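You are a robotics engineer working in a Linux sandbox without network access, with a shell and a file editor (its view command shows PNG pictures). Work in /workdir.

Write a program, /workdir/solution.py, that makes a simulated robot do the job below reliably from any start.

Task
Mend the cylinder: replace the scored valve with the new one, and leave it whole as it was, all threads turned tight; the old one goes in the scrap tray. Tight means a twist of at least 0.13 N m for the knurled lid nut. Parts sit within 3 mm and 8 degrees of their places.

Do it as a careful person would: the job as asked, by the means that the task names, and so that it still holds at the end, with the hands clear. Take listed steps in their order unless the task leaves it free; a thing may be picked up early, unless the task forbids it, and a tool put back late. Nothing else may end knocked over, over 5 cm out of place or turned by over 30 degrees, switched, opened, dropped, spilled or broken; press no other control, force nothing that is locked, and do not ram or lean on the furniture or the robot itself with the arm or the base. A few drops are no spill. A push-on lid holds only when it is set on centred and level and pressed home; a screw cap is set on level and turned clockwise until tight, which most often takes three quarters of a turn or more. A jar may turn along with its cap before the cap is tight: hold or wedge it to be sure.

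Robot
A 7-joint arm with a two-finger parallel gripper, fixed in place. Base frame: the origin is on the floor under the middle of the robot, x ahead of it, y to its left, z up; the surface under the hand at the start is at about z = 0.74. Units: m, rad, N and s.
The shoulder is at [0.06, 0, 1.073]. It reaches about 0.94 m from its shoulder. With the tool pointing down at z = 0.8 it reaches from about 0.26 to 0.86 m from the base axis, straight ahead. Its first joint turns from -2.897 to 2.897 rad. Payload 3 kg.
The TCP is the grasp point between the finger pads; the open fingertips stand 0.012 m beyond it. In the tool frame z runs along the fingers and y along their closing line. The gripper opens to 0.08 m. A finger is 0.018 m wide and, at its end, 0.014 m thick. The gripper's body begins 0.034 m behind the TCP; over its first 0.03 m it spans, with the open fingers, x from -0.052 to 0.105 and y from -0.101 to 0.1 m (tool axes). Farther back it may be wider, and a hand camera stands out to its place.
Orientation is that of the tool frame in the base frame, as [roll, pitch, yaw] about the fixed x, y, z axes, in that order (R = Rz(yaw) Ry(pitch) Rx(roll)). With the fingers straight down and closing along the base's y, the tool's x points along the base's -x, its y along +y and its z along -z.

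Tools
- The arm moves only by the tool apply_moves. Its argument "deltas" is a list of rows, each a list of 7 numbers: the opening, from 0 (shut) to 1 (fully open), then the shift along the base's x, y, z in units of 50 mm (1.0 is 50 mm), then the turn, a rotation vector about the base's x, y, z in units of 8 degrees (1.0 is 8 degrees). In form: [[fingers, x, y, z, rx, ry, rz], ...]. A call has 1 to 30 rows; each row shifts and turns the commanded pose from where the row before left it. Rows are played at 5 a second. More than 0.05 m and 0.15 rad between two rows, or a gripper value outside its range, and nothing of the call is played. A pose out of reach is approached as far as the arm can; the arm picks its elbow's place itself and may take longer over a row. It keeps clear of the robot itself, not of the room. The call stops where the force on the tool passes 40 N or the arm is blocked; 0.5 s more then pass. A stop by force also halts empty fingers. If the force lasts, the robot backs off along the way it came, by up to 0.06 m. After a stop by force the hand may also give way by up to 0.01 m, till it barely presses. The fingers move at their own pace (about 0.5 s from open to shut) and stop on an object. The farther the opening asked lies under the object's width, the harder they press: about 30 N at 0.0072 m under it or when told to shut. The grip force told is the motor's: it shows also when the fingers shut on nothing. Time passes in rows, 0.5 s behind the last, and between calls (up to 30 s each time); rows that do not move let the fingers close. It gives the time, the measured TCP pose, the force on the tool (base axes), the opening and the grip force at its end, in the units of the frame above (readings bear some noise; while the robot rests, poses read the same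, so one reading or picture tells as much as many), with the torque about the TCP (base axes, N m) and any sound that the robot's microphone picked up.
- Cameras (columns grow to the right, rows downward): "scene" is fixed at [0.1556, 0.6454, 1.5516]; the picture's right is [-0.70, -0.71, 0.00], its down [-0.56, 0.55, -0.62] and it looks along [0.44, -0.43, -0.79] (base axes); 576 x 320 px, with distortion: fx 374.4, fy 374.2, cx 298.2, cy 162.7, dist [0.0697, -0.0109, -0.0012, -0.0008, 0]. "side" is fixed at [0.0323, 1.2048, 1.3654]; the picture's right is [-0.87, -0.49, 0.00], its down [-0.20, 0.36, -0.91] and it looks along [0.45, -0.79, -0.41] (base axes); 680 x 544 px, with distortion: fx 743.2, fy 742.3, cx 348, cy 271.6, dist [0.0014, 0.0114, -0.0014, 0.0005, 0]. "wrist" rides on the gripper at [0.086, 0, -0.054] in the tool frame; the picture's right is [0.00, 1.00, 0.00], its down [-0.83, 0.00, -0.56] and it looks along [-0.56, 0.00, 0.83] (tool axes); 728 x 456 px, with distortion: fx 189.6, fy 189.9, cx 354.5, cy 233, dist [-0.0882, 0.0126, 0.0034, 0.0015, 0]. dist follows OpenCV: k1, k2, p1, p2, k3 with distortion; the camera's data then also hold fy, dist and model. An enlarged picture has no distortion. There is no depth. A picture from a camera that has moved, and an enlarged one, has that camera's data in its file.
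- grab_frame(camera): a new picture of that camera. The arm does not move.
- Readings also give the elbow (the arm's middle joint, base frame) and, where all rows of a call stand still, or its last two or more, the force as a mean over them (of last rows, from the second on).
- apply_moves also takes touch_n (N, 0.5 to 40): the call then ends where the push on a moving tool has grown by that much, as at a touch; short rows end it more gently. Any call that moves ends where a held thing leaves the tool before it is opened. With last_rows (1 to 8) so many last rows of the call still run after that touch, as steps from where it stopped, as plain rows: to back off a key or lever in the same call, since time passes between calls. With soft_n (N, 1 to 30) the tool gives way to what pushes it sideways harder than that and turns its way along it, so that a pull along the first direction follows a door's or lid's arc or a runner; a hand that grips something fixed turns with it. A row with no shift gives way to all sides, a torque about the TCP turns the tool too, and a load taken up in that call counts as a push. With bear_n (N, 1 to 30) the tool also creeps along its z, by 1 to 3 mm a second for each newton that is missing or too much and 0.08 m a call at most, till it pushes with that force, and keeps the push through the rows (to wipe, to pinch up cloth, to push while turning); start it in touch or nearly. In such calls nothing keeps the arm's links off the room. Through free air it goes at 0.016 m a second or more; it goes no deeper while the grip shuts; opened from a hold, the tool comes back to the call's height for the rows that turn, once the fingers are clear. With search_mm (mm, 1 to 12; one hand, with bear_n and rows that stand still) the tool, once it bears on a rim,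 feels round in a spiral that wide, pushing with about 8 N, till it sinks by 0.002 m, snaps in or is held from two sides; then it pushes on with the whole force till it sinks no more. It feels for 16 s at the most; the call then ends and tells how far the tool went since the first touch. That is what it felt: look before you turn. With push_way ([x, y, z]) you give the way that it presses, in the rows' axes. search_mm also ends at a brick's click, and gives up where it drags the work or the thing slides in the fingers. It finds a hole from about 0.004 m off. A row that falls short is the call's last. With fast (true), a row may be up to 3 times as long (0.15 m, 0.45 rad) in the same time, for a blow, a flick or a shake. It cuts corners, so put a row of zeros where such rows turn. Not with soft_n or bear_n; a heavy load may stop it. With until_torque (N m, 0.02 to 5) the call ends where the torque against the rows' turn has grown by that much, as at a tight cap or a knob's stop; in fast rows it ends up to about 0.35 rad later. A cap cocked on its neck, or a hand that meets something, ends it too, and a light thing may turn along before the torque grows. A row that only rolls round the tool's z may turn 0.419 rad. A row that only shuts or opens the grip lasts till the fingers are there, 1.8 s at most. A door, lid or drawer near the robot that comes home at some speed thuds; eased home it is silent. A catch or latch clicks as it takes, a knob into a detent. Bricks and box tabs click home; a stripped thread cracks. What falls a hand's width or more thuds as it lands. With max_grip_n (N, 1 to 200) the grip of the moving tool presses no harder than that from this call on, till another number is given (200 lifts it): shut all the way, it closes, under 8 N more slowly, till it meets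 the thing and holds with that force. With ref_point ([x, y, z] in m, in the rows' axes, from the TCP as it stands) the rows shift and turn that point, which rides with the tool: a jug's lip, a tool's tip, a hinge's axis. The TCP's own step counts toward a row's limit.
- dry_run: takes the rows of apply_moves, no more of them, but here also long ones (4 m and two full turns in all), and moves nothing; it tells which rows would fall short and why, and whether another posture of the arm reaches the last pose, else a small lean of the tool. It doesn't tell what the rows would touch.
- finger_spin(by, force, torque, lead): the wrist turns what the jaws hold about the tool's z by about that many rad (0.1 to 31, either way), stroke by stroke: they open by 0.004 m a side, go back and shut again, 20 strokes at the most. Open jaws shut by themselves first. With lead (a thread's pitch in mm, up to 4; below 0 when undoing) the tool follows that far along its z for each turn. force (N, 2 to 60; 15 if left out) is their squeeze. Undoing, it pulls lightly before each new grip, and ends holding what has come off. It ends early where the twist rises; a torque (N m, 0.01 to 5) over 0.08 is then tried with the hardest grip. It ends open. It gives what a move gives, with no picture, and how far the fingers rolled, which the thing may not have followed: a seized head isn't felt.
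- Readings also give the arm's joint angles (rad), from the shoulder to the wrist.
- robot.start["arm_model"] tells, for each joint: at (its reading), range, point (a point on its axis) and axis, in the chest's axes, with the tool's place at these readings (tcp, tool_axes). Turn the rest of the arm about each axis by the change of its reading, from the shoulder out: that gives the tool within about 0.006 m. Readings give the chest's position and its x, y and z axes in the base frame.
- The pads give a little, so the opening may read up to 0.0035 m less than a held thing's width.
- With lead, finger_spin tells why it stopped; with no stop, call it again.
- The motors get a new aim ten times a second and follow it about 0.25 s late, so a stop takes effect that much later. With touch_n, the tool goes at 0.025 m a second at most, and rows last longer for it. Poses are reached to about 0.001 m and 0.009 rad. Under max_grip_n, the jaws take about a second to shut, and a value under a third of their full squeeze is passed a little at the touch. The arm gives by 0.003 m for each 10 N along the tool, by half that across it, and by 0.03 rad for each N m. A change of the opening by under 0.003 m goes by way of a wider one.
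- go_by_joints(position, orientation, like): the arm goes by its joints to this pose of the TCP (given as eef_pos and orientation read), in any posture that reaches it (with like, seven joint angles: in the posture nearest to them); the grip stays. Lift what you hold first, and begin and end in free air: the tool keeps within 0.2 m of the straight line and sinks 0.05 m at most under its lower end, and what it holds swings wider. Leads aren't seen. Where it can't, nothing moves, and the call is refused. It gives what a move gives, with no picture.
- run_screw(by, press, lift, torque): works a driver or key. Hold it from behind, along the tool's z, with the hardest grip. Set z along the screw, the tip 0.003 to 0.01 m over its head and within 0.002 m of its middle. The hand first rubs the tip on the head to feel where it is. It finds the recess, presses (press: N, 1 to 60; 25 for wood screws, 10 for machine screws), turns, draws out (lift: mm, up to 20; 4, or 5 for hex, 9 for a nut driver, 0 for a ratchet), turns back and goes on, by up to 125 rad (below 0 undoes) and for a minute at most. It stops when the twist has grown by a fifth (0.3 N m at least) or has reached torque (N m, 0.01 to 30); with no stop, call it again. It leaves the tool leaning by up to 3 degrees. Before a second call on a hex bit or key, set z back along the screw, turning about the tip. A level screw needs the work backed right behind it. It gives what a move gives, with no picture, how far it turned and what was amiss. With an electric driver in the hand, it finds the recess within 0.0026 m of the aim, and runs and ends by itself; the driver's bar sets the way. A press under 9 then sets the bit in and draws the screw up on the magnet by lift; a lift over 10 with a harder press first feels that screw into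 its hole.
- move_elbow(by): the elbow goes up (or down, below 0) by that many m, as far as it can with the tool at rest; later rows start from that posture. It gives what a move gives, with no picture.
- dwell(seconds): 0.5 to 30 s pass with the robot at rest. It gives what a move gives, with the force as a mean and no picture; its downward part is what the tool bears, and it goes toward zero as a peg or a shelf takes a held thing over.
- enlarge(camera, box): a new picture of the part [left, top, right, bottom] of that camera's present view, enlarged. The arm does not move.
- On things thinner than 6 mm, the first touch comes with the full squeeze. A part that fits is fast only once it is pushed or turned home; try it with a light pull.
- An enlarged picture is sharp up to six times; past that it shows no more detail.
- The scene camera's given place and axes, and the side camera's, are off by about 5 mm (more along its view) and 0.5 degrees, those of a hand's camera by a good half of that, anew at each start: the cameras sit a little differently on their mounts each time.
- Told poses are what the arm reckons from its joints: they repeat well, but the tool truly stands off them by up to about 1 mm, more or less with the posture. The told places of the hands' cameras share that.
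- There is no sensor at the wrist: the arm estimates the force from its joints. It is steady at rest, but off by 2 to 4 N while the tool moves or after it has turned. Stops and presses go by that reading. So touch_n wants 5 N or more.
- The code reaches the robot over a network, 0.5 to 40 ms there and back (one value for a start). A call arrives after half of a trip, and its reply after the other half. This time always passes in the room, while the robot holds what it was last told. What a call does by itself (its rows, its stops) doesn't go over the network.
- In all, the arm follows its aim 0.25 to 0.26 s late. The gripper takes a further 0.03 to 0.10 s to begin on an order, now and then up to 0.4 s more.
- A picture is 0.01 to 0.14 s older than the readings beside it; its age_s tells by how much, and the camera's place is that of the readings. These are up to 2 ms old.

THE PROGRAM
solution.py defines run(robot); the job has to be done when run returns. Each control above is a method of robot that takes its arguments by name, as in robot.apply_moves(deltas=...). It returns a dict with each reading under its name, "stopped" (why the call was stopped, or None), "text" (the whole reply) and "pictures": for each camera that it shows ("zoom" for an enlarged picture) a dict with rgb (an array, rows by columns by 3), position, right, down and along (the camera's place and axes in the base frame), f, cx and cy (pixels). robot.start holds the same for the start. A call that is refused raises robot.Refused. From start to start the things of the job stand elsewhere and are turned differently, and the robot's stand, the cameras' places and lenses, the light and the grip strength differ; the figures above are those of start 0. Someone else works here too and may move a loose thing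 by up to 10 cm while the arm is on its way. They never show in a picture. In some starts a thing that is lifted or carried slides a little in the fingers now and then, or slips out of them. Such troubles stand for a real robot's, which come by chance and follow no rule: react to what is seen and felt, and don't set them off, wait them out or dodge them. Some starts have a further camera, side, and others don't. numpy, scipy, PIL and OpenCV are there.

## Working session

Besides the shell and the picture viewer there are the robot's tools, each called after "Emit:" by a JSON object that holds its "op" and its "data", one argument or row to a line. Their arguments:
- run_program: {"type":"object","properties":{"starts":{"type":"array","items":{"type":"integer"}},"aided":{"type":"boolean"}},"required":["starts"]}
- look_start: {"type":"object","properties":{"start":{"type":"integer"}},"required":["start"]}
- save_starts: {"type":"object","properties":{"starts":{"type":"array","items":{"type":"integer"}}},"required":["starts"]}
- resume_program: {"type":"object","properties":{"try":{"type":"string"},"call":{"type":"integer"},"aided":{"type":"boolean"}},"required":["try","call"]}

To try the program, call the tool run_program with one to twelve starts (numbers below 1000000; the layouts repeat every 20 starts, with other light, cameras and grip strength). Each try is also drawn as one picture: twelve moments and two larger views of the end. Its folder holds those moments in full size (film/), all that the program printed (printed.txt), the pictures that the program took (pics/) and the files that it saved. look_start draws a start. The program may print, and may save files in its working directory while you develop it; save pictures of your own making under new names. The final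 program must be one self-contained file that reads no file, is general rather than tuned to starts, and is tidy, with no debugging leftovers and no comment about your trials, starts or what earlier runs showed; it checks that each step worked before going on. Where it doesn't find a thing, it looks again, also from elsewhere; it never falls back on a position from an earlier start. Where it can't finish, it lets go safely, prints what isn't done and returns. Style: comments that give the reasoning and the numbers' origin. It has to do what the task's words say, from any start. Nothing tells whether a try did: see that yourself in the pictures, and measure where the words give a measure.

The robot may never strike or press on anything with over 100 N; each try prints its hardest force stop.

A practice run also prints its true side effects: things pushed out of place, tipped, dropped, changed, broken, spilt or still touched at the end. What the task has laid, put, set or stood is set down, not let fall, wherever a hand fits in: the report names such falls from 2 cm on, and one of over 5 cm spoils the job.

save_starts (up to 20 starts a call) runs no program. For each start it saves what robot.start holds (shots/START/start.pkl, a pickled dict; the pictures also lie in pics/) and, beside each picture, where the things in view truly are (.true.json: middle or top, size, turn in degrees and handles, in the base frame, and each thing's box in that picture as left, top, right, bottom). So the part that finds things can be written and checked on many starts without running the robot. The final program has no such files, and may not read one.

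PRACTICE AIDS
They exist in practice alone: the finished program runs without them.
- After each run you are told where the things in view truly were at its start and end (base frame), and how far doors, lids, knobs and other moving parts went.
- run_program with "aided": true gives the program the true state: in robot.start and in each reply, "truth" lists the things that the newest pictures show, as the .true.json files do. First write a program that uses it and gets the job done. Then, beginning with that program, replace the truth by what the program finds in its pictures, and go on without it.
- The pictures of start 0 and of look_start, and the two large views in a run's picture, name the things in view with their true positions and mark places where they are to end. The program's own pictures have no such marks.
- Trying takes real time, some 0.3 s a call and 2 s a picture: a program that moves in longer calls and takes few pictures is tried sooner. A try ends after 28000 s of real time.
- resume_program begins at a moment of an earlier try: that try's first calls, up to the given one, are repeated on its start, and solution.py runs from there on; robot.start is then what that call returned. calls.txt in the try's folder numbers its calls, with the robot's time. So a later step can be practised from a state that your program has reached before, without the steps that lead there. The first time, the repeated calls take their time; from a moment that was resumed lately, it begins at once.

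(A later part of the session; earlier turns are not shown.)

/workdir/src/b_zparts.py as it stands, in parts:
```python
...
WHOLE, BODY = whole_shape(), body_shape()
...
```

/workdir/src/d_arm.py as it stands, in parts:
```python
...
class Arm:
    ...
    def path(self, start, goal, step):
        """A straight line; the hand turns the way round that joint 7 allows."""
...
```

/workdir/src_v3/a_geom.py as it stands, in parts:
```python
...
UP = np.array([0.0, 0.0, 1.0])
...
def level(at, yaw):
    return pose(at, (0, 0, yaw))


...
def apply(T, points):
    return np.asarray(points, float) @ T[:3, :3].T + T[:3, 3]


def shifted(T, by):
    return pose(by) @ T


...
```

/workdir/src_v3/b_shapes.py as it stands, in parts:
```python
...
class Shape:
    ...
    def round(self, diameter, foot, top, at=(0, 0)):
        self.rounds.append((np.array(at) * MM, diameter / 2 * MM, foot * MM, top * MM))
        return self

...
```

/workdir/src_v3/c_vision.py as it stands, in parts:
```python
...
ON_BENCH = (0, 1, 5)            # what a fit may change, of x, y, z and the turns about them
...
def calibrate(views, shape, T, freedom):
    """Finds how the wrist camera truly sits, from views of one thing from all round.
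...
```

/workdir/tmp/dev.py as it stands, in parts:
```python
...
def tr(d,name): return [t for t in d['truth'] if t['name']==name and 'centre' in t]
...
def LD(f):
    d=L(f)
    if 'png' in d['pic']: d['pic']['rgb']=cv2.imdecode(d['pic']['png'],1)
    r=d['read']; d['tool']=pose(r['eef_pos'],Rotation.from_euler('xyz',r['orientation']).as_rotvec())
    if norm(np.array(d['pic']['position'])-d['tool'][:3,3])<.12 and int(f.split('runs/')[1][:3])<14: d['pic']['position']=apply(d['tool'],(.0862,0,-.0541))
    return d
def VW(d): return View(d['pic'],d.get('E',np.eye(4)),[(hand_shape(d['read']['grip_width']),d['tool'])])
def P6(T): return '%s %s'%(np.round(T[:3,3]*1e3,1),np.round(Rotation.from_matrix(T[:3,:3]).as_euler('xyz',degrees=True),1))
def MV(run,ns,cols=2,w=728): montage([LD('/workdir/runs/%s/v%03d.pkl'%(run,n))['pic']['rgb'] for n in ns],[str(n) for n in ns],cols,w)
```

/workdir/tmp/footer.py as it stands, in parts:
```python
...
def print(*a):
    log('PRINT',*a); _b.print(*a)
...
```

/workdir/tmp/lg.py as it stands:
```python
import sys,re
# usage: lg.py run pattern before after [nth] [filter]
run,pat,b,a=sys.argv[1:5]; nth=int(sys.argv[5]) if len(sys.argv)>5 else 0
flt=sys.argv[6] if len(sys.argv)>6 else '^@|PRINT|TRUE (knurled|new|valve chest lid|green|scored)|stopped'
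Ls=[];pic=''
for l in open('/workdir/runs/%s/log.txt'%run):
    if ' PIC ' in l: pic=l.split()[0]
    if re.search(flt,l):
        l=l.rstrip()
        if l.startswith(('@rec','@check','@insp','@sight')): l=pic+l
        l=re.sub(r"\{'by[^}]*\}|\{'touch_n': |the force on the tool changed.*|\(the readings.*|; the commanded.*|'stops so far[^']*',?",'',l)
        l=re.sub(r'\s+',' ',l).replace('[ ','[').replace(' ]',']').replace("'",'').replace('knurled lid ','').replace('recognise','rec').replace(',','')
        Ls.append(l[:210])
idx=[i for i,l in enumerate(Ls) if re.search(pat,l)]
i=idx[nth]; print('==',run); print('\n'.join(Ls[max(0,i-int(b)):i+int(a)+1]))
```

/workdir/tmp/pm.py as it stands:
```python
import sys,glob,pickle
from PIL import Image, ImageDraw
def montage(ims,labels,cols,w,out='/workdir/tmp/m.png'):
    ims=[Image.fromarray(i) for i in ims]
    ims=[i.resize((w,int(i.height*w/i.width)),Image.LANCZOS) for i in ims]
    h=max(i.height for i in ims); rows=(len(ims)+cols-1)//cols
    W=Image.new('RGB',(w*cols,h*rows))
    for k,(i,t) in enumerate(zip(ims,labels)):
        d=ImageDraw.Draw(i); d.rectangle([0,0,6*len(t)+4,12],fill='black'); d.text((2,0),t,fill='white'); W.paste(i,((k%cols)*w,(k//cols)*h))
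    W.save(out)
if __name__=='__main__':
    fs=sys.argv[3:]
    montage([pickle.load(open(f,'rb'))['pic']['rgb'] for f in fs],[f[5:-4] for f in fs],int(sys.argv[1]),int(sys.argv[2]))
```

```bash
cd /workdir && grep "@measure" runs/023_start40/log.txt; grep PRINT runs/023_start4/log.txt; python tmp/lg.py 023_start4 "PRINT The lid" 30 50 | cut -c1-230; cat tmp/dev.py
```

```text
@measure_cylinder ? NameError("name 'felt' is not defined")
PRINT The nut: it did not come off its stud.
PRINT The lid: the jaws did not shut on it.
PRINT The lid: the jaws did not shut on it.
PRINT The lid: the jaws did not shut on it.
PRINT The lid: the jaws did not shut on it.
PRINT The lid: the jaws did not shut on it.
PRINT The lid: the jaws did not shut on it.
PRINT The lid: the jaws did not shut on it.
PRINT The lid: it lies otherwise than it seemed to.
PRINT The lid: it lies otherwise than it seemed to.
PRINT The lid: it lies otherwise than it seemed to.
PRINT The lid: it lies otherwise than it seemed to.
PRINT The lid: the jaws did not shut on it.
== 023_start4
#66 _run>park>set_down>feel 6} t 204.2 [554.3 337. 763.4] [-3.14 0.0 -1.557] F [0.6 -1.6 -0.1] Tz 0.25 w 0.0172 37.9 q7 -0.73 [stopped in row 16: 
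 TRUE nut 0.554 0.337 0.747 -140.0 0
 TRUE nut 0.554 0.337 0.746 -140.0 0
#70@rec nut [555. 338. 757.] (0.82 72 [554.6 338.5 756.8] [0. 0. 90.7])
@choose_grasp nut -0.36 [689.8 375. 852.3] [0. -0. 90.7] 0.031
@cylinder_in [705.4 346.1 834.3] [0. 0. 90.4] 0.93
#78@rec nut [690. 375. 845.] (0.91 89 [690.2 375.2 844.8] [0. 0. 90.5])
#84 _run>take>unscrew>spin t 224.5 [690.1 375. 853.5] [3.141 -0.002 -1.557] F [-0.2 0.7 0.0] Tz -0.08 w 0.0 27.7 q7 -0.892 [fingers rolled: 0.0 strokes: 0 stopped: the grip shut on nothing]
 TRUE nut 0.69 0.374 0.834 -91.0 0
PRINT The nut: it did not come off its stud.
#89@rec nut [690. 375. 845.] (0.9 86 [690.2 375. 844.8] [0. 0. 90.5])
@choose_grasp nut -0.36 [690.2 375. 852.3] [0. -0. 90.5] 0.031
@cylinder_in [705.4 345.9 834.3] [0. 0. 90.3] 0.93
#95@rec nut [690. 375. 845.] (0.92 85 [690.2 375. 844.8] [0. 0. 90.5])
 TRUE green valve chest 0.704 0.345 0.811 -90.0 0
 TRUE valve chest lid 0.704 0.345 0.824 -90.0 0
 TRUE nut 0.69 0.374 0.837 37.0 0
#102 _run>take>unscrew>spin t 365.7 [689.4 373.9 860.4] [3.131 -0.002 1.032] F [-1.8 0.8 -0.8] Tz 0.07 w 0.0175 38.1 q7 -3.318 [fingers rolled: -12.392 strokes: 5 stopped: it has come off its thread and is stil
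 TRUE nut 0.69 0.373 0.844 26.0 0
 TRUE nut 0.69 0.373 0.863 26.0 0
#105@check_hold nut 0.8 [-2. -0.4 6.4] [-0. 0.3 -0.] 0.11
 TRUE nut 0.69 0.373 0.865 26.0 0
 TRUE nut 0.589 0.277 0.865 -122.0 1
 TRUE nut 0.589 0.277 0.771 -122.0 1
#110 _run>park>set_down>feel 6} t 380.5 [588.6 277.9 763.] [-3.14 0.007 -1.565] F [0.6 -1.4 -0.7] Tz 0.14 w 0.0175 37.4 q7 -0.881 [stopped in row 15: 
 TRUE nut 0.589 0.278 0.747 -123.0 0
 TRUE nut 0.589 0.278 0.746 -123.0 0
#114@rec nut [589. 280. 757.] (0.83 73 [589.5 278.9 756.8] [0. 0. 90.3])
@choose_grasp lid -0.36 [705.4 345.9 843.6] [0. -0. 90.3] 0.066
#120@rec lid [705. 346. 834.] (0.95 309 [704.8 345.8 834.3] [0. 0. 90.4])
PRINT The lid: the jaws did not shut on it.
#131@rec lid [705. 346. 834.] (0.93 293 [704.6 346.1 834.3] [0. 0. 90.6])
@choose_grasp lid -0.11 [704.4 365.1 843.6] [0. -0. 90.6] 0.066
#137@rec lid [705. 346. 834.] (0.91 285 [705. 346. 834.3] [0. 0. 90.5])
 TRUE green valve chest 0.711 0.348 0.811 -94.0 0
 TRUE valve chest lid 0.711 0.348 0.824 -94.0 0
PRINT The lid: the jaws did not shut on it.
#148@rec lid [705. 346. 834.] (0.87 263 [711.5 349.8 834.3] [0. 0. 86.7])
@choose_grasp lid -0.11 [710.4 330.8 843.6] [0. -0. 86.7] 0.066
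#154@rec lid [711. 350. 834.] (0.91 286 [710.8 349.1 834.3] [0. 0. 86.6])
PRINT The lid: the jaws did not shut on it.
#165@rec lid [711. 349. 834.] (0.88 262 [711.2 349.2 834.3] [0. 0. 86.7])
@choose_grasp lid 0.72 [711.2 349.2 843.6] [0. 0. 176.7] 0.08
#171@rec lid [711. 349. 834.] (0.94 336 [710. 348.7 834.3] [0. 0. 86.5])
PRINT The lid: the jaws did not shut on it.
#182@rec lid [710. 349. 834.] (0.92 319 [709.8 348.6 834.3] [0. 0. 86.6])
@choose_grasp lid 0.72 [709.8 348.6 843.6] [0. -0. -3.4] 0.08
#188@rec lid [710. 349. 834.] (0.92 315 [712.1 347.8 834.3] [0. 0. 86.5])
PRINT The lid: the jaws did not shut on it.
#199@rec lid [712. 348. 834.] (0.9 301 [712. 348. 834.3] [0. 0. 86.7])
@choose_grasp lid 0.13 [713.1 366.9 846.6] [0. -0. 86.7] 0.066
#205@rec lid [712. 348. 834.] (0.86 264 [711.5 349.2 834.3] [0. 0. 86.7])
 TRUE green valve chest 0.715 0.35 0.811 -97.0 0
 TRUE valve chest lid 0.715 0.35 0.824 -97.0 0
PRINT The lid: the jaws did not shut on it.
#216@rec lid [711. 349. 834.] (0.86 265 [715.9 351.6 834.3] [0. 0. 84.3])
@choose_grasp lid -0.35 [715.9 351.6 843.6] [0. -0. 84.3] 0.066
#222@rec lid [716. 352. 834.] (0.86 262 [715.6 351.7 834.3] [0. 0. 84.2])
PRINT The lid: the jaws did not shut on it.
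#233@rec lid [716. 352. 834.] (0.87 264 [715.6 351.8 834.3] [0. 0. 84.2])
@choose_grasp lid 0.91 [715.6 351.8 846.9] [0. -30. 84.2] 0.066
#239@rec lid [716. 352. 834.] (0.89 166 [715.5 346.2 833.7] [-0.3 0.2 84.1])
PRINT The lid: it lies otherwise than it seemed to.
#244@rec lid [715. 346. 834.] (0.88 163 [715.5 346.2 833.6] [-0.3 0.3 84.1])
@choose_grasp lid 0.98 [696.6 348.2 842.8] [0.3 -0. 174.1] 0.08
#250@rec lid [715. 346. 834.] (0.91 319 [714.2 351.5 834.3] [0. 0. 84.2])
PRINT The lid: it lies otherwise than it seemed to.
#255@rec lid [714. 351. 834.] (0.91 313 [714.1 351.4 834.3] [0. 0. 84.1])
@choose_grasp lid 0.91 [714.1 351.4 846.9] [0. -30. 84.1] 0.066
#261@rec lid [714. 351. 834.] (0.88 163 [715.5 346.2 833.4] [-0.3 0.2 84.1])
PRINT The lid: it lies otherwise than it seemed to.
#266@rec lid [715. 346. 833.] (0.89 168 [715.5 346.2 833.5] [-0.4 0.2 84.1])
@choose_grasp lid 0.98 [696.6 348.1 842.7] [0.2 -0. 174.1] 0.08
#272@rec lid [715. 346. 833.] (0.92 325 [714.4 351.2 834.3] [0. 0. 84.2])
PRINT The lid: it lies otherwise than it seemed to.
#277@rec lid [714. 351. 834.] (0.91 316 [714.4 351.1 834.3] [0. 0. 84.])
@choose_grasp lid 0.91 [714.4 351.1 846.9] [0. -30. 84.] 0.066
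#283@rec lid [714. 351. 834.] (0.88 162 [715.3 346.4 833.5] [-0.4 0.3 84.1])
PRINT The lid: the jaws did not shut on it.
import glob,pickle,sys,time,json
sys.path.insert(0,'/workdir/tmp')
from pm import montage
for f in sorted(glob.glob('/workdir/src/[a-c]*.py')): exec(compile(open(f).read(),f,'exec'))
np.set_printoptions(precision=2,suppress=True,linewidth=200)
L=lambda f: pickle.load(open(f,'rb'))
def tr(d,name): return [t for t in d['truth'] if t['name']==name and 'centre' in t]
def TT(t): return level(t['centre'],np.radians(t['yaw']))
def draw(view,shape,T,im=None,col=(255,0,255)):
    im=view.rgb.copy() if im is None else im
    p,_=shape.outline(apply(inv(T),view.camera[:3,3])); p=apply(T,p)
    for u,v in view.project(p[view.sees(p)]): cv2.circle(im,(int(round(u*16)),int(round(v*16))),14,col,-1,cv2.LINE_AA,4)
    return im
def PV(f):
    j=json.load(open(f+'.json')); j['rgb']=cv2.imread(f+'.png')[:,:,::-1].copy(); return View(j)
exec(compile(open('/workdir/src/d_arm.py').read(),'d_arm','exec'))
def LD(f):
    d=L(f)
    if 'png' in d['pic']: d['pic']['rgb']=cv2.imdecode(d['pic']['png'],1)
    r=d['read']; d['tool']=pose(r['eef_pos'],Rotation.from_euler('xyz',r['orientation']).as_rotvec())
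    if norm(np.array(d['pic']['position'])-d['tool'][:3,3])<.12 and int(f.split('runs/')[1][:3])<14: d['pic']['position']=apply(d['tool'],(.0862,0,-.0541))
    return d
def VW(d): return View(d['pic'],d.get('E',np.eye(4)),[(hand_shape(d['read']['grip_width']),d['tool'])])
def P6(T): return '%s %s'%(np.round(T[:3,3]*1e3,1),np.round(Rotation.from_matrix(T[:3,:3]).as_euler('xyz',degrees=True),1))
def MV(run,ns,cols=2,w=728): montage([LD('/workdir/runs/%s/v%03d.pkl'%(run,n))['pic']['rgb'] for n in ns],[str(n) for n in ns],cols,w)
```

```bash
cd /workdir && for s in 4 1 2 3 5 6 7 8 9 10 11; do echo == $s; grep -h "feel_height>feel" runs/023_start$s/log.txt | cut -c50-190; done; grep -h "feel_height" runs/023_start4/log.txt | cut -c1-190
```

```text
== 4
feel {'touch_n': 5} t 28.1 [706.3 346.1 840.6] [3.141, -0.003, -1.571] F [-0.9, 0.8, 1.5] Tz -0.02 w 0.0 29.2 q7 -0.949 ['stopped in row 13: 
feel {'touch_n': 5} t 30.6 [705.2 345.3 850.6] [-3.14, 0.004, -1.571] F [-2.5, 1.9, 2.0] Tz 0.07 w 0.0 28.5 q7 -0.953 ['stopped in row 7: the
feel {'touch_n': 5} t 33.3 [705.6 345.4 850.3] [-3.141, -0.004, -1.571] F [-3.4, 1.7, 2.0] Tz 0.01 w 0.0 29.0 q7 -0.951 ['stopped in row 7: t
== 1
feel {'touch_n': 5} t 29.8 [603.3 394.3 840.2] [3.14, 0.0, -1.572] F [-0.8, 0.9, 0.9] Tz 0.0 w 0.0 29.9 q7 -0.628 ['stopped in row 17: the fo
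feel {'touch_n': 5} t 34.2 [604.4 395.2 840.1] [3.14, 0.0, -1.564] F [-0.4, 0.5, 1.2] Tz 0.09 w 0.0 29.4 q7 -0.639 ['stopped in row 16: the f
feel {'touch_n': 5} t 38.9 [604.  395.1 840.2] [-3.138, 0.003, -1.572] F [-0.6, -0.1, 0.9] Tz -0.09 w 0.0 28.8 q7 -0.63 ['stopped in row 17: 
== 2
feel {'touch_n': 5} t 29.3 [606.2 395.4 840.5] [3.14, 0.002, -1.573] F [0.0, 0.1, 1.6] Tz 0.05 w 0.0 27.9 q7 -0.922 ['stopped in row 13: the 
feel {'touch_n': 5} t 33.1 [605.  394.5 840.4] [3.14, 0.002, -1.573] F [-0.6, 0.2, 1.8] Tz 0.13 w 0.0 27.6 q7 -0.92 ['stopped in row 12: the 
feel {'touch_n': 5} t 36.9 [605.  395.  840.3] [-3.14, -0.005, -1.564] F [-1.5, -0.2, 1.1] Tz 0.17 w 0.0 28.2 q7 -0.918 ['stopped in row 13: 
== 3
feel {'touch_n': 5} t 29.8 [604.6 343.6 840.2] [3.14, 0.002, -1.569] F [1.3, 0.1, 1.2] Tz 0.05 w 0.0 15.6 q7 -1.016 ['stopped in row 13: the 
feel {'touch_n': 5} t 33.8 [605.3 344.3 840.2] [-3.138, -0.002, -1.576] F [-1.7, 0.9, 0.9] Tz 0.1 w 0.0 15.4 q7 -1.002 ['stopped in row 13: t
feel {'touch_n': 5} t 37.6 [605.3 344.6 840.2] [-3.14, -0.002, -1.567] F [-0.2, -0.8, 3.2] Tz 0.07 w 0.0 15.2 q7 -1.007 ['stopped in row 13: 
== 5
feel {'touch_n': 5} t 30.2 [654.2 295.2 840.4] [-3.14, 0.005, -1.569] F [-0.8, 1.8, 1.1] Tz 0.05 w 0.0 18.8 q7 -1.051 ['stopped in row 15: th
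feel {'touch_n': 5} t 34.4 [655.1 295.5 840.5] [3.138, -0.005, -1.578] F [-0.3, 0.4, 1.9] Tz 0.01 w 0.0 18.5 q7 -1.037 ['stopped in row 14: t
feel {'touch_n': 5} t 38.5 [654.1 295.7 840.5] [-3.138, -0.003, -1.569] F [-0.3, -0.7, 0.0] Tz 0.01 w 0.0 18.6 q7 -1.04 ['stopped in row 14: 
== 6
feel {'touch_n': 5} t 30.1 [ 601.7 -254.3  840.4] [-3.141, 0.0, -2.355] F [-4.6, 2.1, 8.2] Tz -0.05 w 0.0 19.4 q7 -0.822 ['stopped in row 12:
feel {'touch_n': 5} t 33.7 [ 601.5 -255.5  840.5] [3.14, 0.0, -2.363] F [-1.1, -1.4, 1.3] Tz 0.19 w 0.0 19.7 q7 -0.82 ['stopped in row 12: th
feel {'touch_n': 5} t 37.5 [ 601.7 -255.5  840.6] [-3.14, 0.0, -2.358] F [-1.2, -1.3, 2.1] Tz 0.08 w 0.0 19.3 q7 -0.829 ['stopped in row 12: 
== 7
feel {'touch_n': 5} t 30.4 [654.1 295.8 840. ] [-3.14, 0.001, -1.569] F [-1.1, 0.9, 0.6] Tz -0.02 w 0.0 20.6 q7 -1.103 ['stopped in row 13: t
feel {'touch_n': 5} t 34.2 [655.5 295.7 840.1] [3.14, -0.004, -1.567] F [0.1, -0.6, 2.8] Tz 0.01 w 0.0 19.9 q7 -1.1 ['stopped in row 12: the 
feel {'touch_n': 5} t 37.9 [654.8 296.  839.9] [-3.14, 0.004, -1.568] F [-0.8, -0.3, 0.2] Tz 0.35 w 0.0 20.1 q7 -1.1 ['stopped in row 12: the
== 8
feel {'touch_n': 5} t 28.3 [704.7 344.2 840. ] [-3.14, 0.002, -1.576] F [1.8, -0.3, 0.5] Tz 0.13 w 0.0 31.4 q7 -1.004 ['stopped in row 13: th
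feel {'touch_n': 5} t 32.0 [705.4 343.2 840. ] [-3.14, 0.002, -1.567] F [-1.1, -0.4, 3.4] Tz 0.11 w 0.0 32.1 q7 -1.011 ['stopped in row 12: t
feel {'touch_n': 5} t 35.7 [705.5 344.3 839.9] [-3.141, 0.0, -1.576] F [-1.0, -0.7, 1.0] Tz 0.16 w 0.0 31.9 q7 -1.002 ['stopped in row 12: th
== 9
feel {'touch_n': 5} t 30.2 [655.7 297.  839.1] [3.14, -0.002, -1.567] F [1.1, -1.6, 0.5] Tz 0.03 w 0.0 19.8 q7 -0.775 ['stopped in row 15: th
feel {'touch_n': 5} t 34.4 [654.5 296.6 839.2] [-3.142, -0.002, -1.567] F [-0.8, -1.3, 0.0] Tz 0.14 w 0.0 19.7 q7 -0.775 ['stopped in row 15:
feel {'touch_n': 5} t 38.6 [653.8 297.  839.1] [-3.142, -0.002, -1.567] F [-0.9, -2.6, -0.1] Tz 0.13 w 0.0 19.9 q7 -0.777 ['stopped in row 15
== 10
feel {'touch_n': 5} t 28.5 [604.9 395.  840.1] [3.14, 0.0, -1.574] F [1.7, 0.6, 1.7] Tz -0.05 w 0.0 24.3 q7 -0.84 ['stopped in row 13: the fo
feel {'touch_n': 5} t 32.4 [605.3 395.1 840.2] [3.14, 0.0, -1.574] F [-0.3, 0.0, 0.8] Tz 0.12 w 0.0 23.9 q7 -0.838 ['stopped in row 13: the f
feel {'touch_n': 5} t 36.4 [604.6 394.9 839.9] [3.14, 0.0, -1.574] F [0.0, -0.5, -0.6] Tz 0.17 w 0.0 23.7 q7 -0.836 ['stopped in row 14: the 
== 11
feel {'touch_n': 5} t 30.9 [705.6 394.8 840.4] [-3.14, 0.0, -1.571] F [-0.5, -0.9, 0.4] Tz 0.3 w 0.0 19.7 q7 -0.962 ['stopped in row 15: the 
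feel {'touch_n': 5} t 35.2 [704.7 395.9 840.3] [-3.14, 0.0, -1.571] F [-0.4, -1.6, -0.1] Tz 0.0 w 0.0 20.0 q7 -0.958 ['stopped in row 15: the
feel {'touch_n': 5} t 39.5 [704.9 395.1 840.3] [-3.141, 0.0, -1.571] F [-0.2, 0.2, 0.2] Tz -0.04 w 0.0 20.3 q7 -0.96 ['stopped in row 15: the
#24 _run>look_round>measure_cylinder>feel_height>move  t 24.2 [705.9 346.5 880.4] [3.138, -0.004, -1.571] F [-3.5, 1.4, 3.4] Tz 0.31 w 0.0 29.2 q7 -0.956 
#25 _run>look_round>measure_cylinder>feel_height>move  t 24.9 [706.1 346.5 861.1] [3.141, -0.005, -1.571] F [-1.9, 0.3, 3.5] Tz 0.26 w 0.0 29.6 q7 -0.951 
#26 _run>look_round>measure_cylinder>feel_height>feel {'touch_n': 5} t 28.1 [706.3 346.1 840.6] [3.141, -0.003, -1.571] F [-0.9, 0.8, 1.5] Tz -0.02 w 0.0 29.2 q7 -0.949 ['stopped in row 13: 
#27 _run>look_round>measure_cylinder>feel_height>move  t 28.8 [705.  345.9 859.5] [-3.14, 0.004, -1.571] F [1.1, 0.0, -2.5] Tz -0.06 w 0.0 29.2 q7 -0.955 
#28 _run>look_round>measure_cylinder>feel_height>feel {'touch_n': 5} t 30.6 [705.2 345.3 850.6] [-3.14, 0.004, -1.571] F [-2.5, 1.9, 2.0] Tz 0.07 w 0.0 28.5 q7 -0.953 ['stopped in row 7: the
#29 _run>look_round>measure_cylinder>feel_height>move  t 31.4 [705.1 345.4 860.8] [3.14, -0.005, -1.571] F [0.3, -0.1, 0.6] Tz 0.15 w 0.0 29.1 q7 -0.951 
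#30 _run>look_round>measure_cylinder>feel_height>feel {'touch_n': 5} t 33.3 [705.6 345.4 850.3] [-3.141, -0.004, -1.571] F [-3.4, 1.7, 2.0] Tz 0.01 w 0.0 29.0 q7 -0.951 ['stopped in row 7: t
#31 _run>look_round>measure_cylinder>feel_height>move  t 34.0 [704.5 345.7 880. ] [3.142, 0.004, -1.571] F [-2.6, 1.0, 0.1] Tz -0.05 w 0.0 29.6 q7 -0.958 
```

```bash
cd /workdir && cat > tmp/t.py <<'E'
exec(open('tmp/dev.py').read())
MV('023_start40',[8,11,14,17,20,23],cols=3,w=600)
E
python tmp/t.py; grep -v TRUE runs/023_start40/log.txt | cut -c1-150
```

```text
#1 _run>look_round>measure_cylinder>find_cylinder>spot_cylinder>look  t 1.1 [ 494.9  -49.4 1025.2] [-3.141, 0.002, 3.142] F [0.1, -0.3, 0.6] Tz -0.03 
#2 PIC _run>look_round>measure_cylinder>find_cylinder>spot_cylinder>look
#3 _run>look_round>measure_cylinder>find_cylinder>spot_cylinder>look  t 2.2 [ 494.9  -49.4 1025.2] [-3.141, 0.002, 3.142] F [0.3, -0.6, 0.7] Tz -0.06 
#4 PIC _run>look_round>measure_cylinder>find_cylinder>spot_cylinder>look
#5 _run>look_round>measure_cylinder>rise_to_view>move  t 3.1 [ 494.7  -49.2 1040.4] [-3.141, 0.002, 3.142] F [1.3, 0.1, -0.2] Tz 0.11 w 0.08 0.1 q7 -0
#6 _run>look_round>measure_cylinder>rise_to_view>move  t 5.9 [ 527.6  353.6 1040.3] [-3.141, 0.0, 3.142] F [0.5, -0.9, 1.9] Tz -0.04 w 0.08 0.0 q7 0.6
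#7 _run>look_round>measure_cylinder>look  t 7.0 [ 527.7  353.1 1040.4] [3.14, 0.002, 3.142] F [1.5, -0.2, 2.5] Tz 0.03 w 0.08 0.1 q7 0.695 
#8 PIC _run>look_round>measure_cylinder>look
#9 _run>look_round>measure_cylinder>move  t 8.6 [604.9 349.7 884.9] [3.14, 0.002, -3.131] F [0.3, 0.3, 1.0] Tz 0.15 w 0.08 0.0 q7 0.703 
#10 _run>look_round>measure_cylinder>look  t 9.7 [604.6 349.3 884.5] [3.14, 0.003, -3.133] F [0.4, 1.0, -0.2] Tz 0.13 w 0.08 0.1 q7 0.703 
#11 PIC _run>look_round>measure_cylinder>look
#12 _run>look_round>measure_cylinder>move  t 12.7 [602.3 347.9 884.5] [3.14, -0.003, -1.555] F [0.9, -1.2, -0.3] Tz 0.13 w 0.08 0.1 q7 -0.733 
#13 _run>look_round>measure_cylinder>look  t 13.8 [602.4 348.1 884.9] [-3.142, -0.003, -1.555] F [0.0, -2.4, -1.1] Tz 0.05 w 0.08 0.1 q7 -0.733 
#14 PIC _run>look_round>measure_cylinder>look
#15 _run>look_round>measure_cylinder>move  t 16.8 [603.  346.1 884.7] [3.14, -0.005, 0.011] F [-0.6, -2.6, -0.8] Tz 0.08 w 0.08 0.0 q7 -2.171 
#16 _run>look_round>measure_cylinder>look  t 17.8 [603.  346.1 884.9] [3.14, -0.005, 0.005] F [0.2, -2.4, -0.7] Tz 0.19 w 0.08 0.0 q7 -2.166 
#17 PIC _run>look_round>measure_cylinder>look
#18 _run>look_round>measure_cylinder>move  t 19.8 [587.3 402.7 952. ] [-3.141, -0.004, -0.752] F [-0.5, -3.3, -0.5] Tz 0.01 w 0.08 0.1 q7 -1.428 
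#19 _run>look_round>measure_cylinder>look  t 20.8 [587.2 403.  952.2] [-3.141, -0.004, -0.752] F [-0.8, -3.3, -1.3] Tz 0.1 w 0.08 0.0 q7 -1.428 
#20 PIC _run>look_round>measure_cylinder>look
#21 _run>look_round>measure_cylinder>move  t 22.8 [523.  342.3 922.6] [-3.14, -0.003, -1.538] F [-1.1, -1.9, -1.0] Tz 0.11 w 0.08 0.1 q7 -0.73 
#22 _run>look_round>measure_cylinder>look  t 23.8 [523.  342.2 922.6] [-3.14, -0.003, -1.538] F [-0.8, -2.2, -0.7] Tz 0.17 w 0.08 0.1 q7 -0.728 
#23 PIC _run>look_round>measure_cylinder>look
@measure_cylinder ? NameError("name 'felt' is not defined")
```

View /workdir/tmp/m.png

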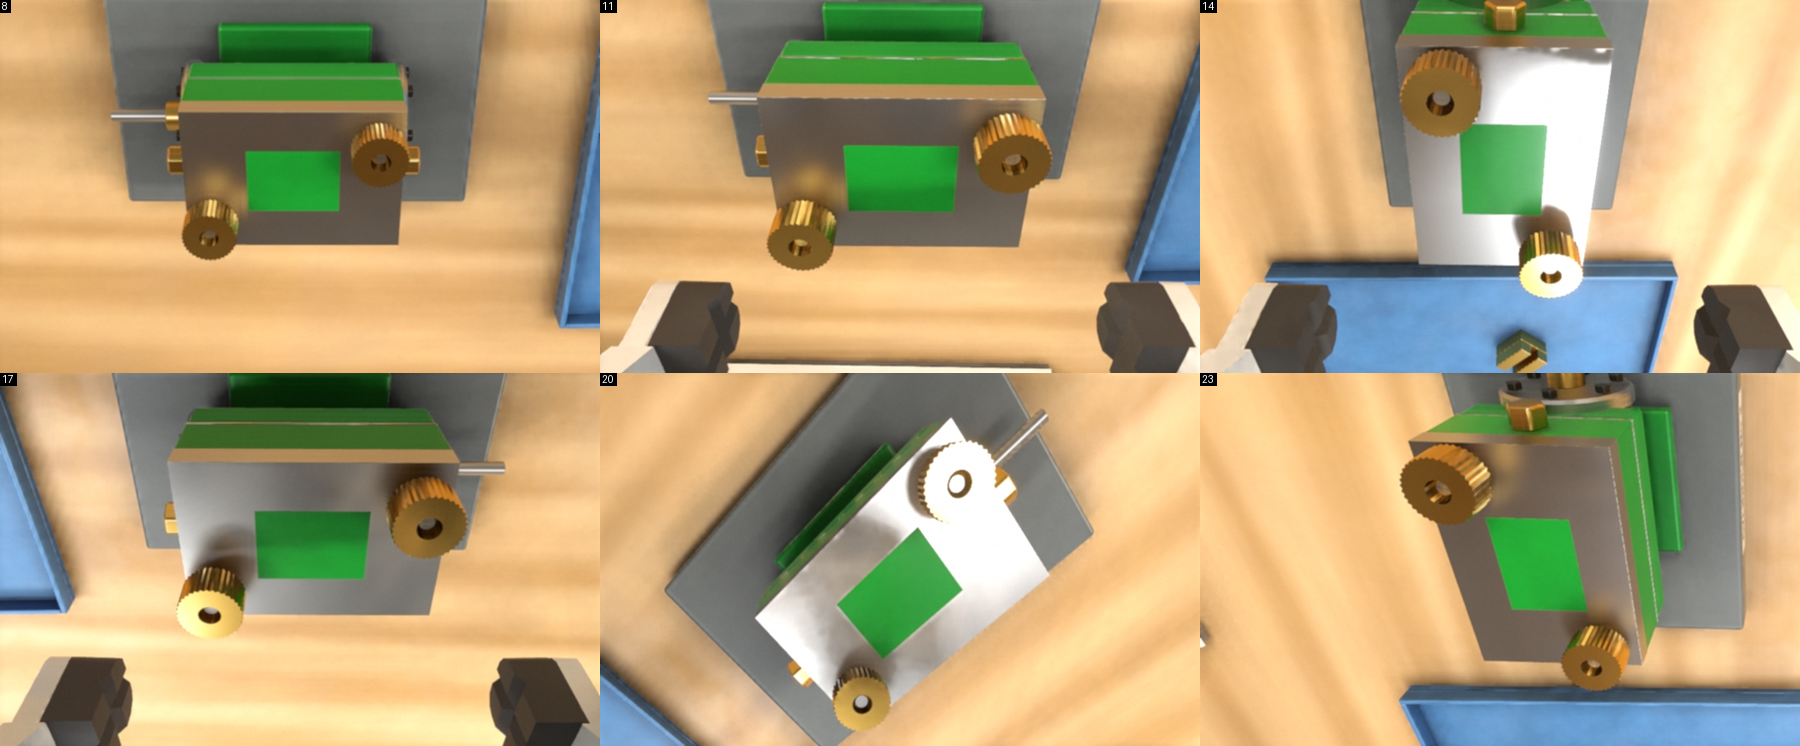

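```bash
cd /workdir && cat > tmp/cal.py <<'E'
exec(open('tmp/dev.py').read())
from multiprocessing import Pool
cv2.setNumThreads(1)
def one(a):
    run,dz=a
    ds=[LD('%s/v%03d.pkl'%(run,n)) for n in (8,11,14,17,20,23)]
    t=tr(ds[1],'valve chest lid')[0]
    rng=np.random.default_rng(int(abs(dz)*1e4)+len(run))
    C=level(np.array(t['centre'])+[*rng.normal(size=2)*.003,-.022],np.radians(t['yaw'])+rng.normal()*.02)
    views=[]
    for d in ds:
        d['pic']['position']=apply(d['tool'],(.0862,0,-.0541+dz))
        views.append(VW(d))
    t0=time.time()
    E,T,s=calibrate(views,WHOLE,C,*([ON_BENCH] if calibrate.__code__.co_argcount>3 else []))
    return run[-12:],dz,round(float(s),2),P6(shifted(E,0*UP)),np.round((T[:2,3]-t['centre'][:2])*1e3,1),round(time.time()-t0,1)
import os
runs=[r for r in sorted(glob.glob('/workdir/runs/022_*')+glob.glob('/workdir/runs/023_*')) if os.path.exists(r+'/v023.pkl') and os.path.exists(r+'/v008.pkl')]
with Pool(os.cpu_count()) as p: res=p.map(one,[(r,dz) for r in runs for dz in (0,-.007,.007)])
for r in res:
    if r[2]<.8 or '40' in r[0]: print(*r)
print(len(res),np.mean([r[-1] for r in res]))
E
nproc; python tmp/cal.py
```

```text
2
/022_start24 -0.007 0.41 [0.2 0.4 2.1] [0.  0.6 0.1] [1.8 1.9] 0.5
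/022_start24 0.007 0.27 [ -0.7   4.3 -12. ] [-1.  -0.1  0.7] [-0.1  2.6] 0.5
/022_start40 0 0.81 [-2.5  2.3 -6.6] [ 0.1 -0.2  0.1] [ 0.6 -0.1] 0.4
/022_start40 -0.007 0.18 [ -8.7   7.7 -27.1] [-0.  -0.5  0.1] [ 9.1 -6.6] 0.5
/022_start40 0.007 0.27 [ -1.8  12.4 -13.6] [ 1.3  0.1 -1.4] [ 0.5 -1.7] 0.5
/022_start41 -0.007 0.28 [0.3 0.  0.8] [0.1 1.  1.2] [2.4 1.7] 0.5
/022_start41 0.007 0.55 [ 3.6  5.3 -7.6] [0.2 0.1 0.2] [-0.6  0.3] 0.5
/022_start42 -0.007 0.06 [-12.8  21.1   1.2] [-0.7 -0.8 -0.2] [ 47.1 -43. ] 0.5
/022_start42 0.007 0.19 [ -5.2  19.5 -15.7] [-0.5 -0.1 -0. ] [-2.9  6.2] 0.5
/022_start43 -0.007 0.07 [ 6.5  3.  -6.4] [ 0.2  0.2 -0.1] [ 4.5 10.5] 0.4
/022_start45 -0.007 0.13 [  4.2  -4.1 -30.6] [ 0.3 -0.2 -0.3] [-7.8  2.7] 0.5
/022_start45 0.007 0.18 [ -6.    6.1 -17. ] [-0.4  0.2  0.1] [ 2.2 -3.6] 0.5
/022_start46 -0.007 0.71 [-0.5 -3.6  5.2] [-0.   0.3 -0.1] [-0.7 -0. ] 0.5
/022_start46 0.007 0.47 [ 0.5  5.4 -6.8] [0.3 0.1 0.3] [-1.7  0.3] 0.5
/022_start47 -0.007 0.17 [  0.9   2.2 -44.9] [ 0.2  0.  -0.2] [-3.   4.4] 0.5
/022_start48 -0.007 0.41 [ 0.8 -5.9  8.1] [-0.6 -0.6  0.4] [-0.3 -0.5] 0.5
/022_start48 0.007 0.31 [ -0.8   5.6 -10.7] [-0.2 -0.6 -0. ] [ 0.6 -0.7] 0.5
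/022_start50 -0.007 0.21 [ -7.4   6.2 -34.1] [-0.1 -0.4  0.5] [ 7.1 -8.8] 0.5
/022_start51 -0.007 0.14 [ -3.9  -0.4 -23. ] [ 0.3 -0.3 -0.8] [-3.1 -5.9] 0.5
/022_start51 0.007 0.46 [  2.4   8.3 -10.3] [ 0.7 -0.2  0.3] [-1.2 -0.3] 0.5
s/023_start1 -0.007 0.23 [-7.3 -6.8  6.9] [-1.1  0.9  1. ] [ 2.5 -0.2] 0.5
/023_start10 -0.007 0.14 [  7.8  -3.5 -27.4] [ 0.1 -0.4 -0.1] [-7.5  5.8] 0.5
/023_start10 0.007 0.28 [ 0.9  5.2 -8.1] [-0.3  0.1  1. ] [-0.4  0.2] 0.5
/023_start11 -0.007 0.23 [-5.1 -3.8 -3.8] [-0.4  0.6  2.2] [4.4 2.9] 0.5
/023_start40 0 0.83 [-2.5  2.3 -6.7] [ 0.1 -0.2  0.1] [ 0.6 -0.1] 0.5
/023_start40 -0.007 0.32 [ -2.4  -0.1 -11.6] [ 0.1 -0.7  0.1] [ 0.9 -1. ] 0.5
/023_start40 0.007 0.25 [  0.2   9.4 -12.4] [ 0.8 -0.7 -0.9] [ 0.2 -0.1] 0.5
s/023_start6 0.007 0.48 [ 0.8  3.2 -7.7] [0.3 0.  0. ] [ 0.6 -0.6] 0.5
s/023_start7 0.007 0.66 [-1.2  6.9 -5.9] [ 0.5  0.4 -0.8] [0.1 2.3] 0.5
72 0.49583333333333335
```

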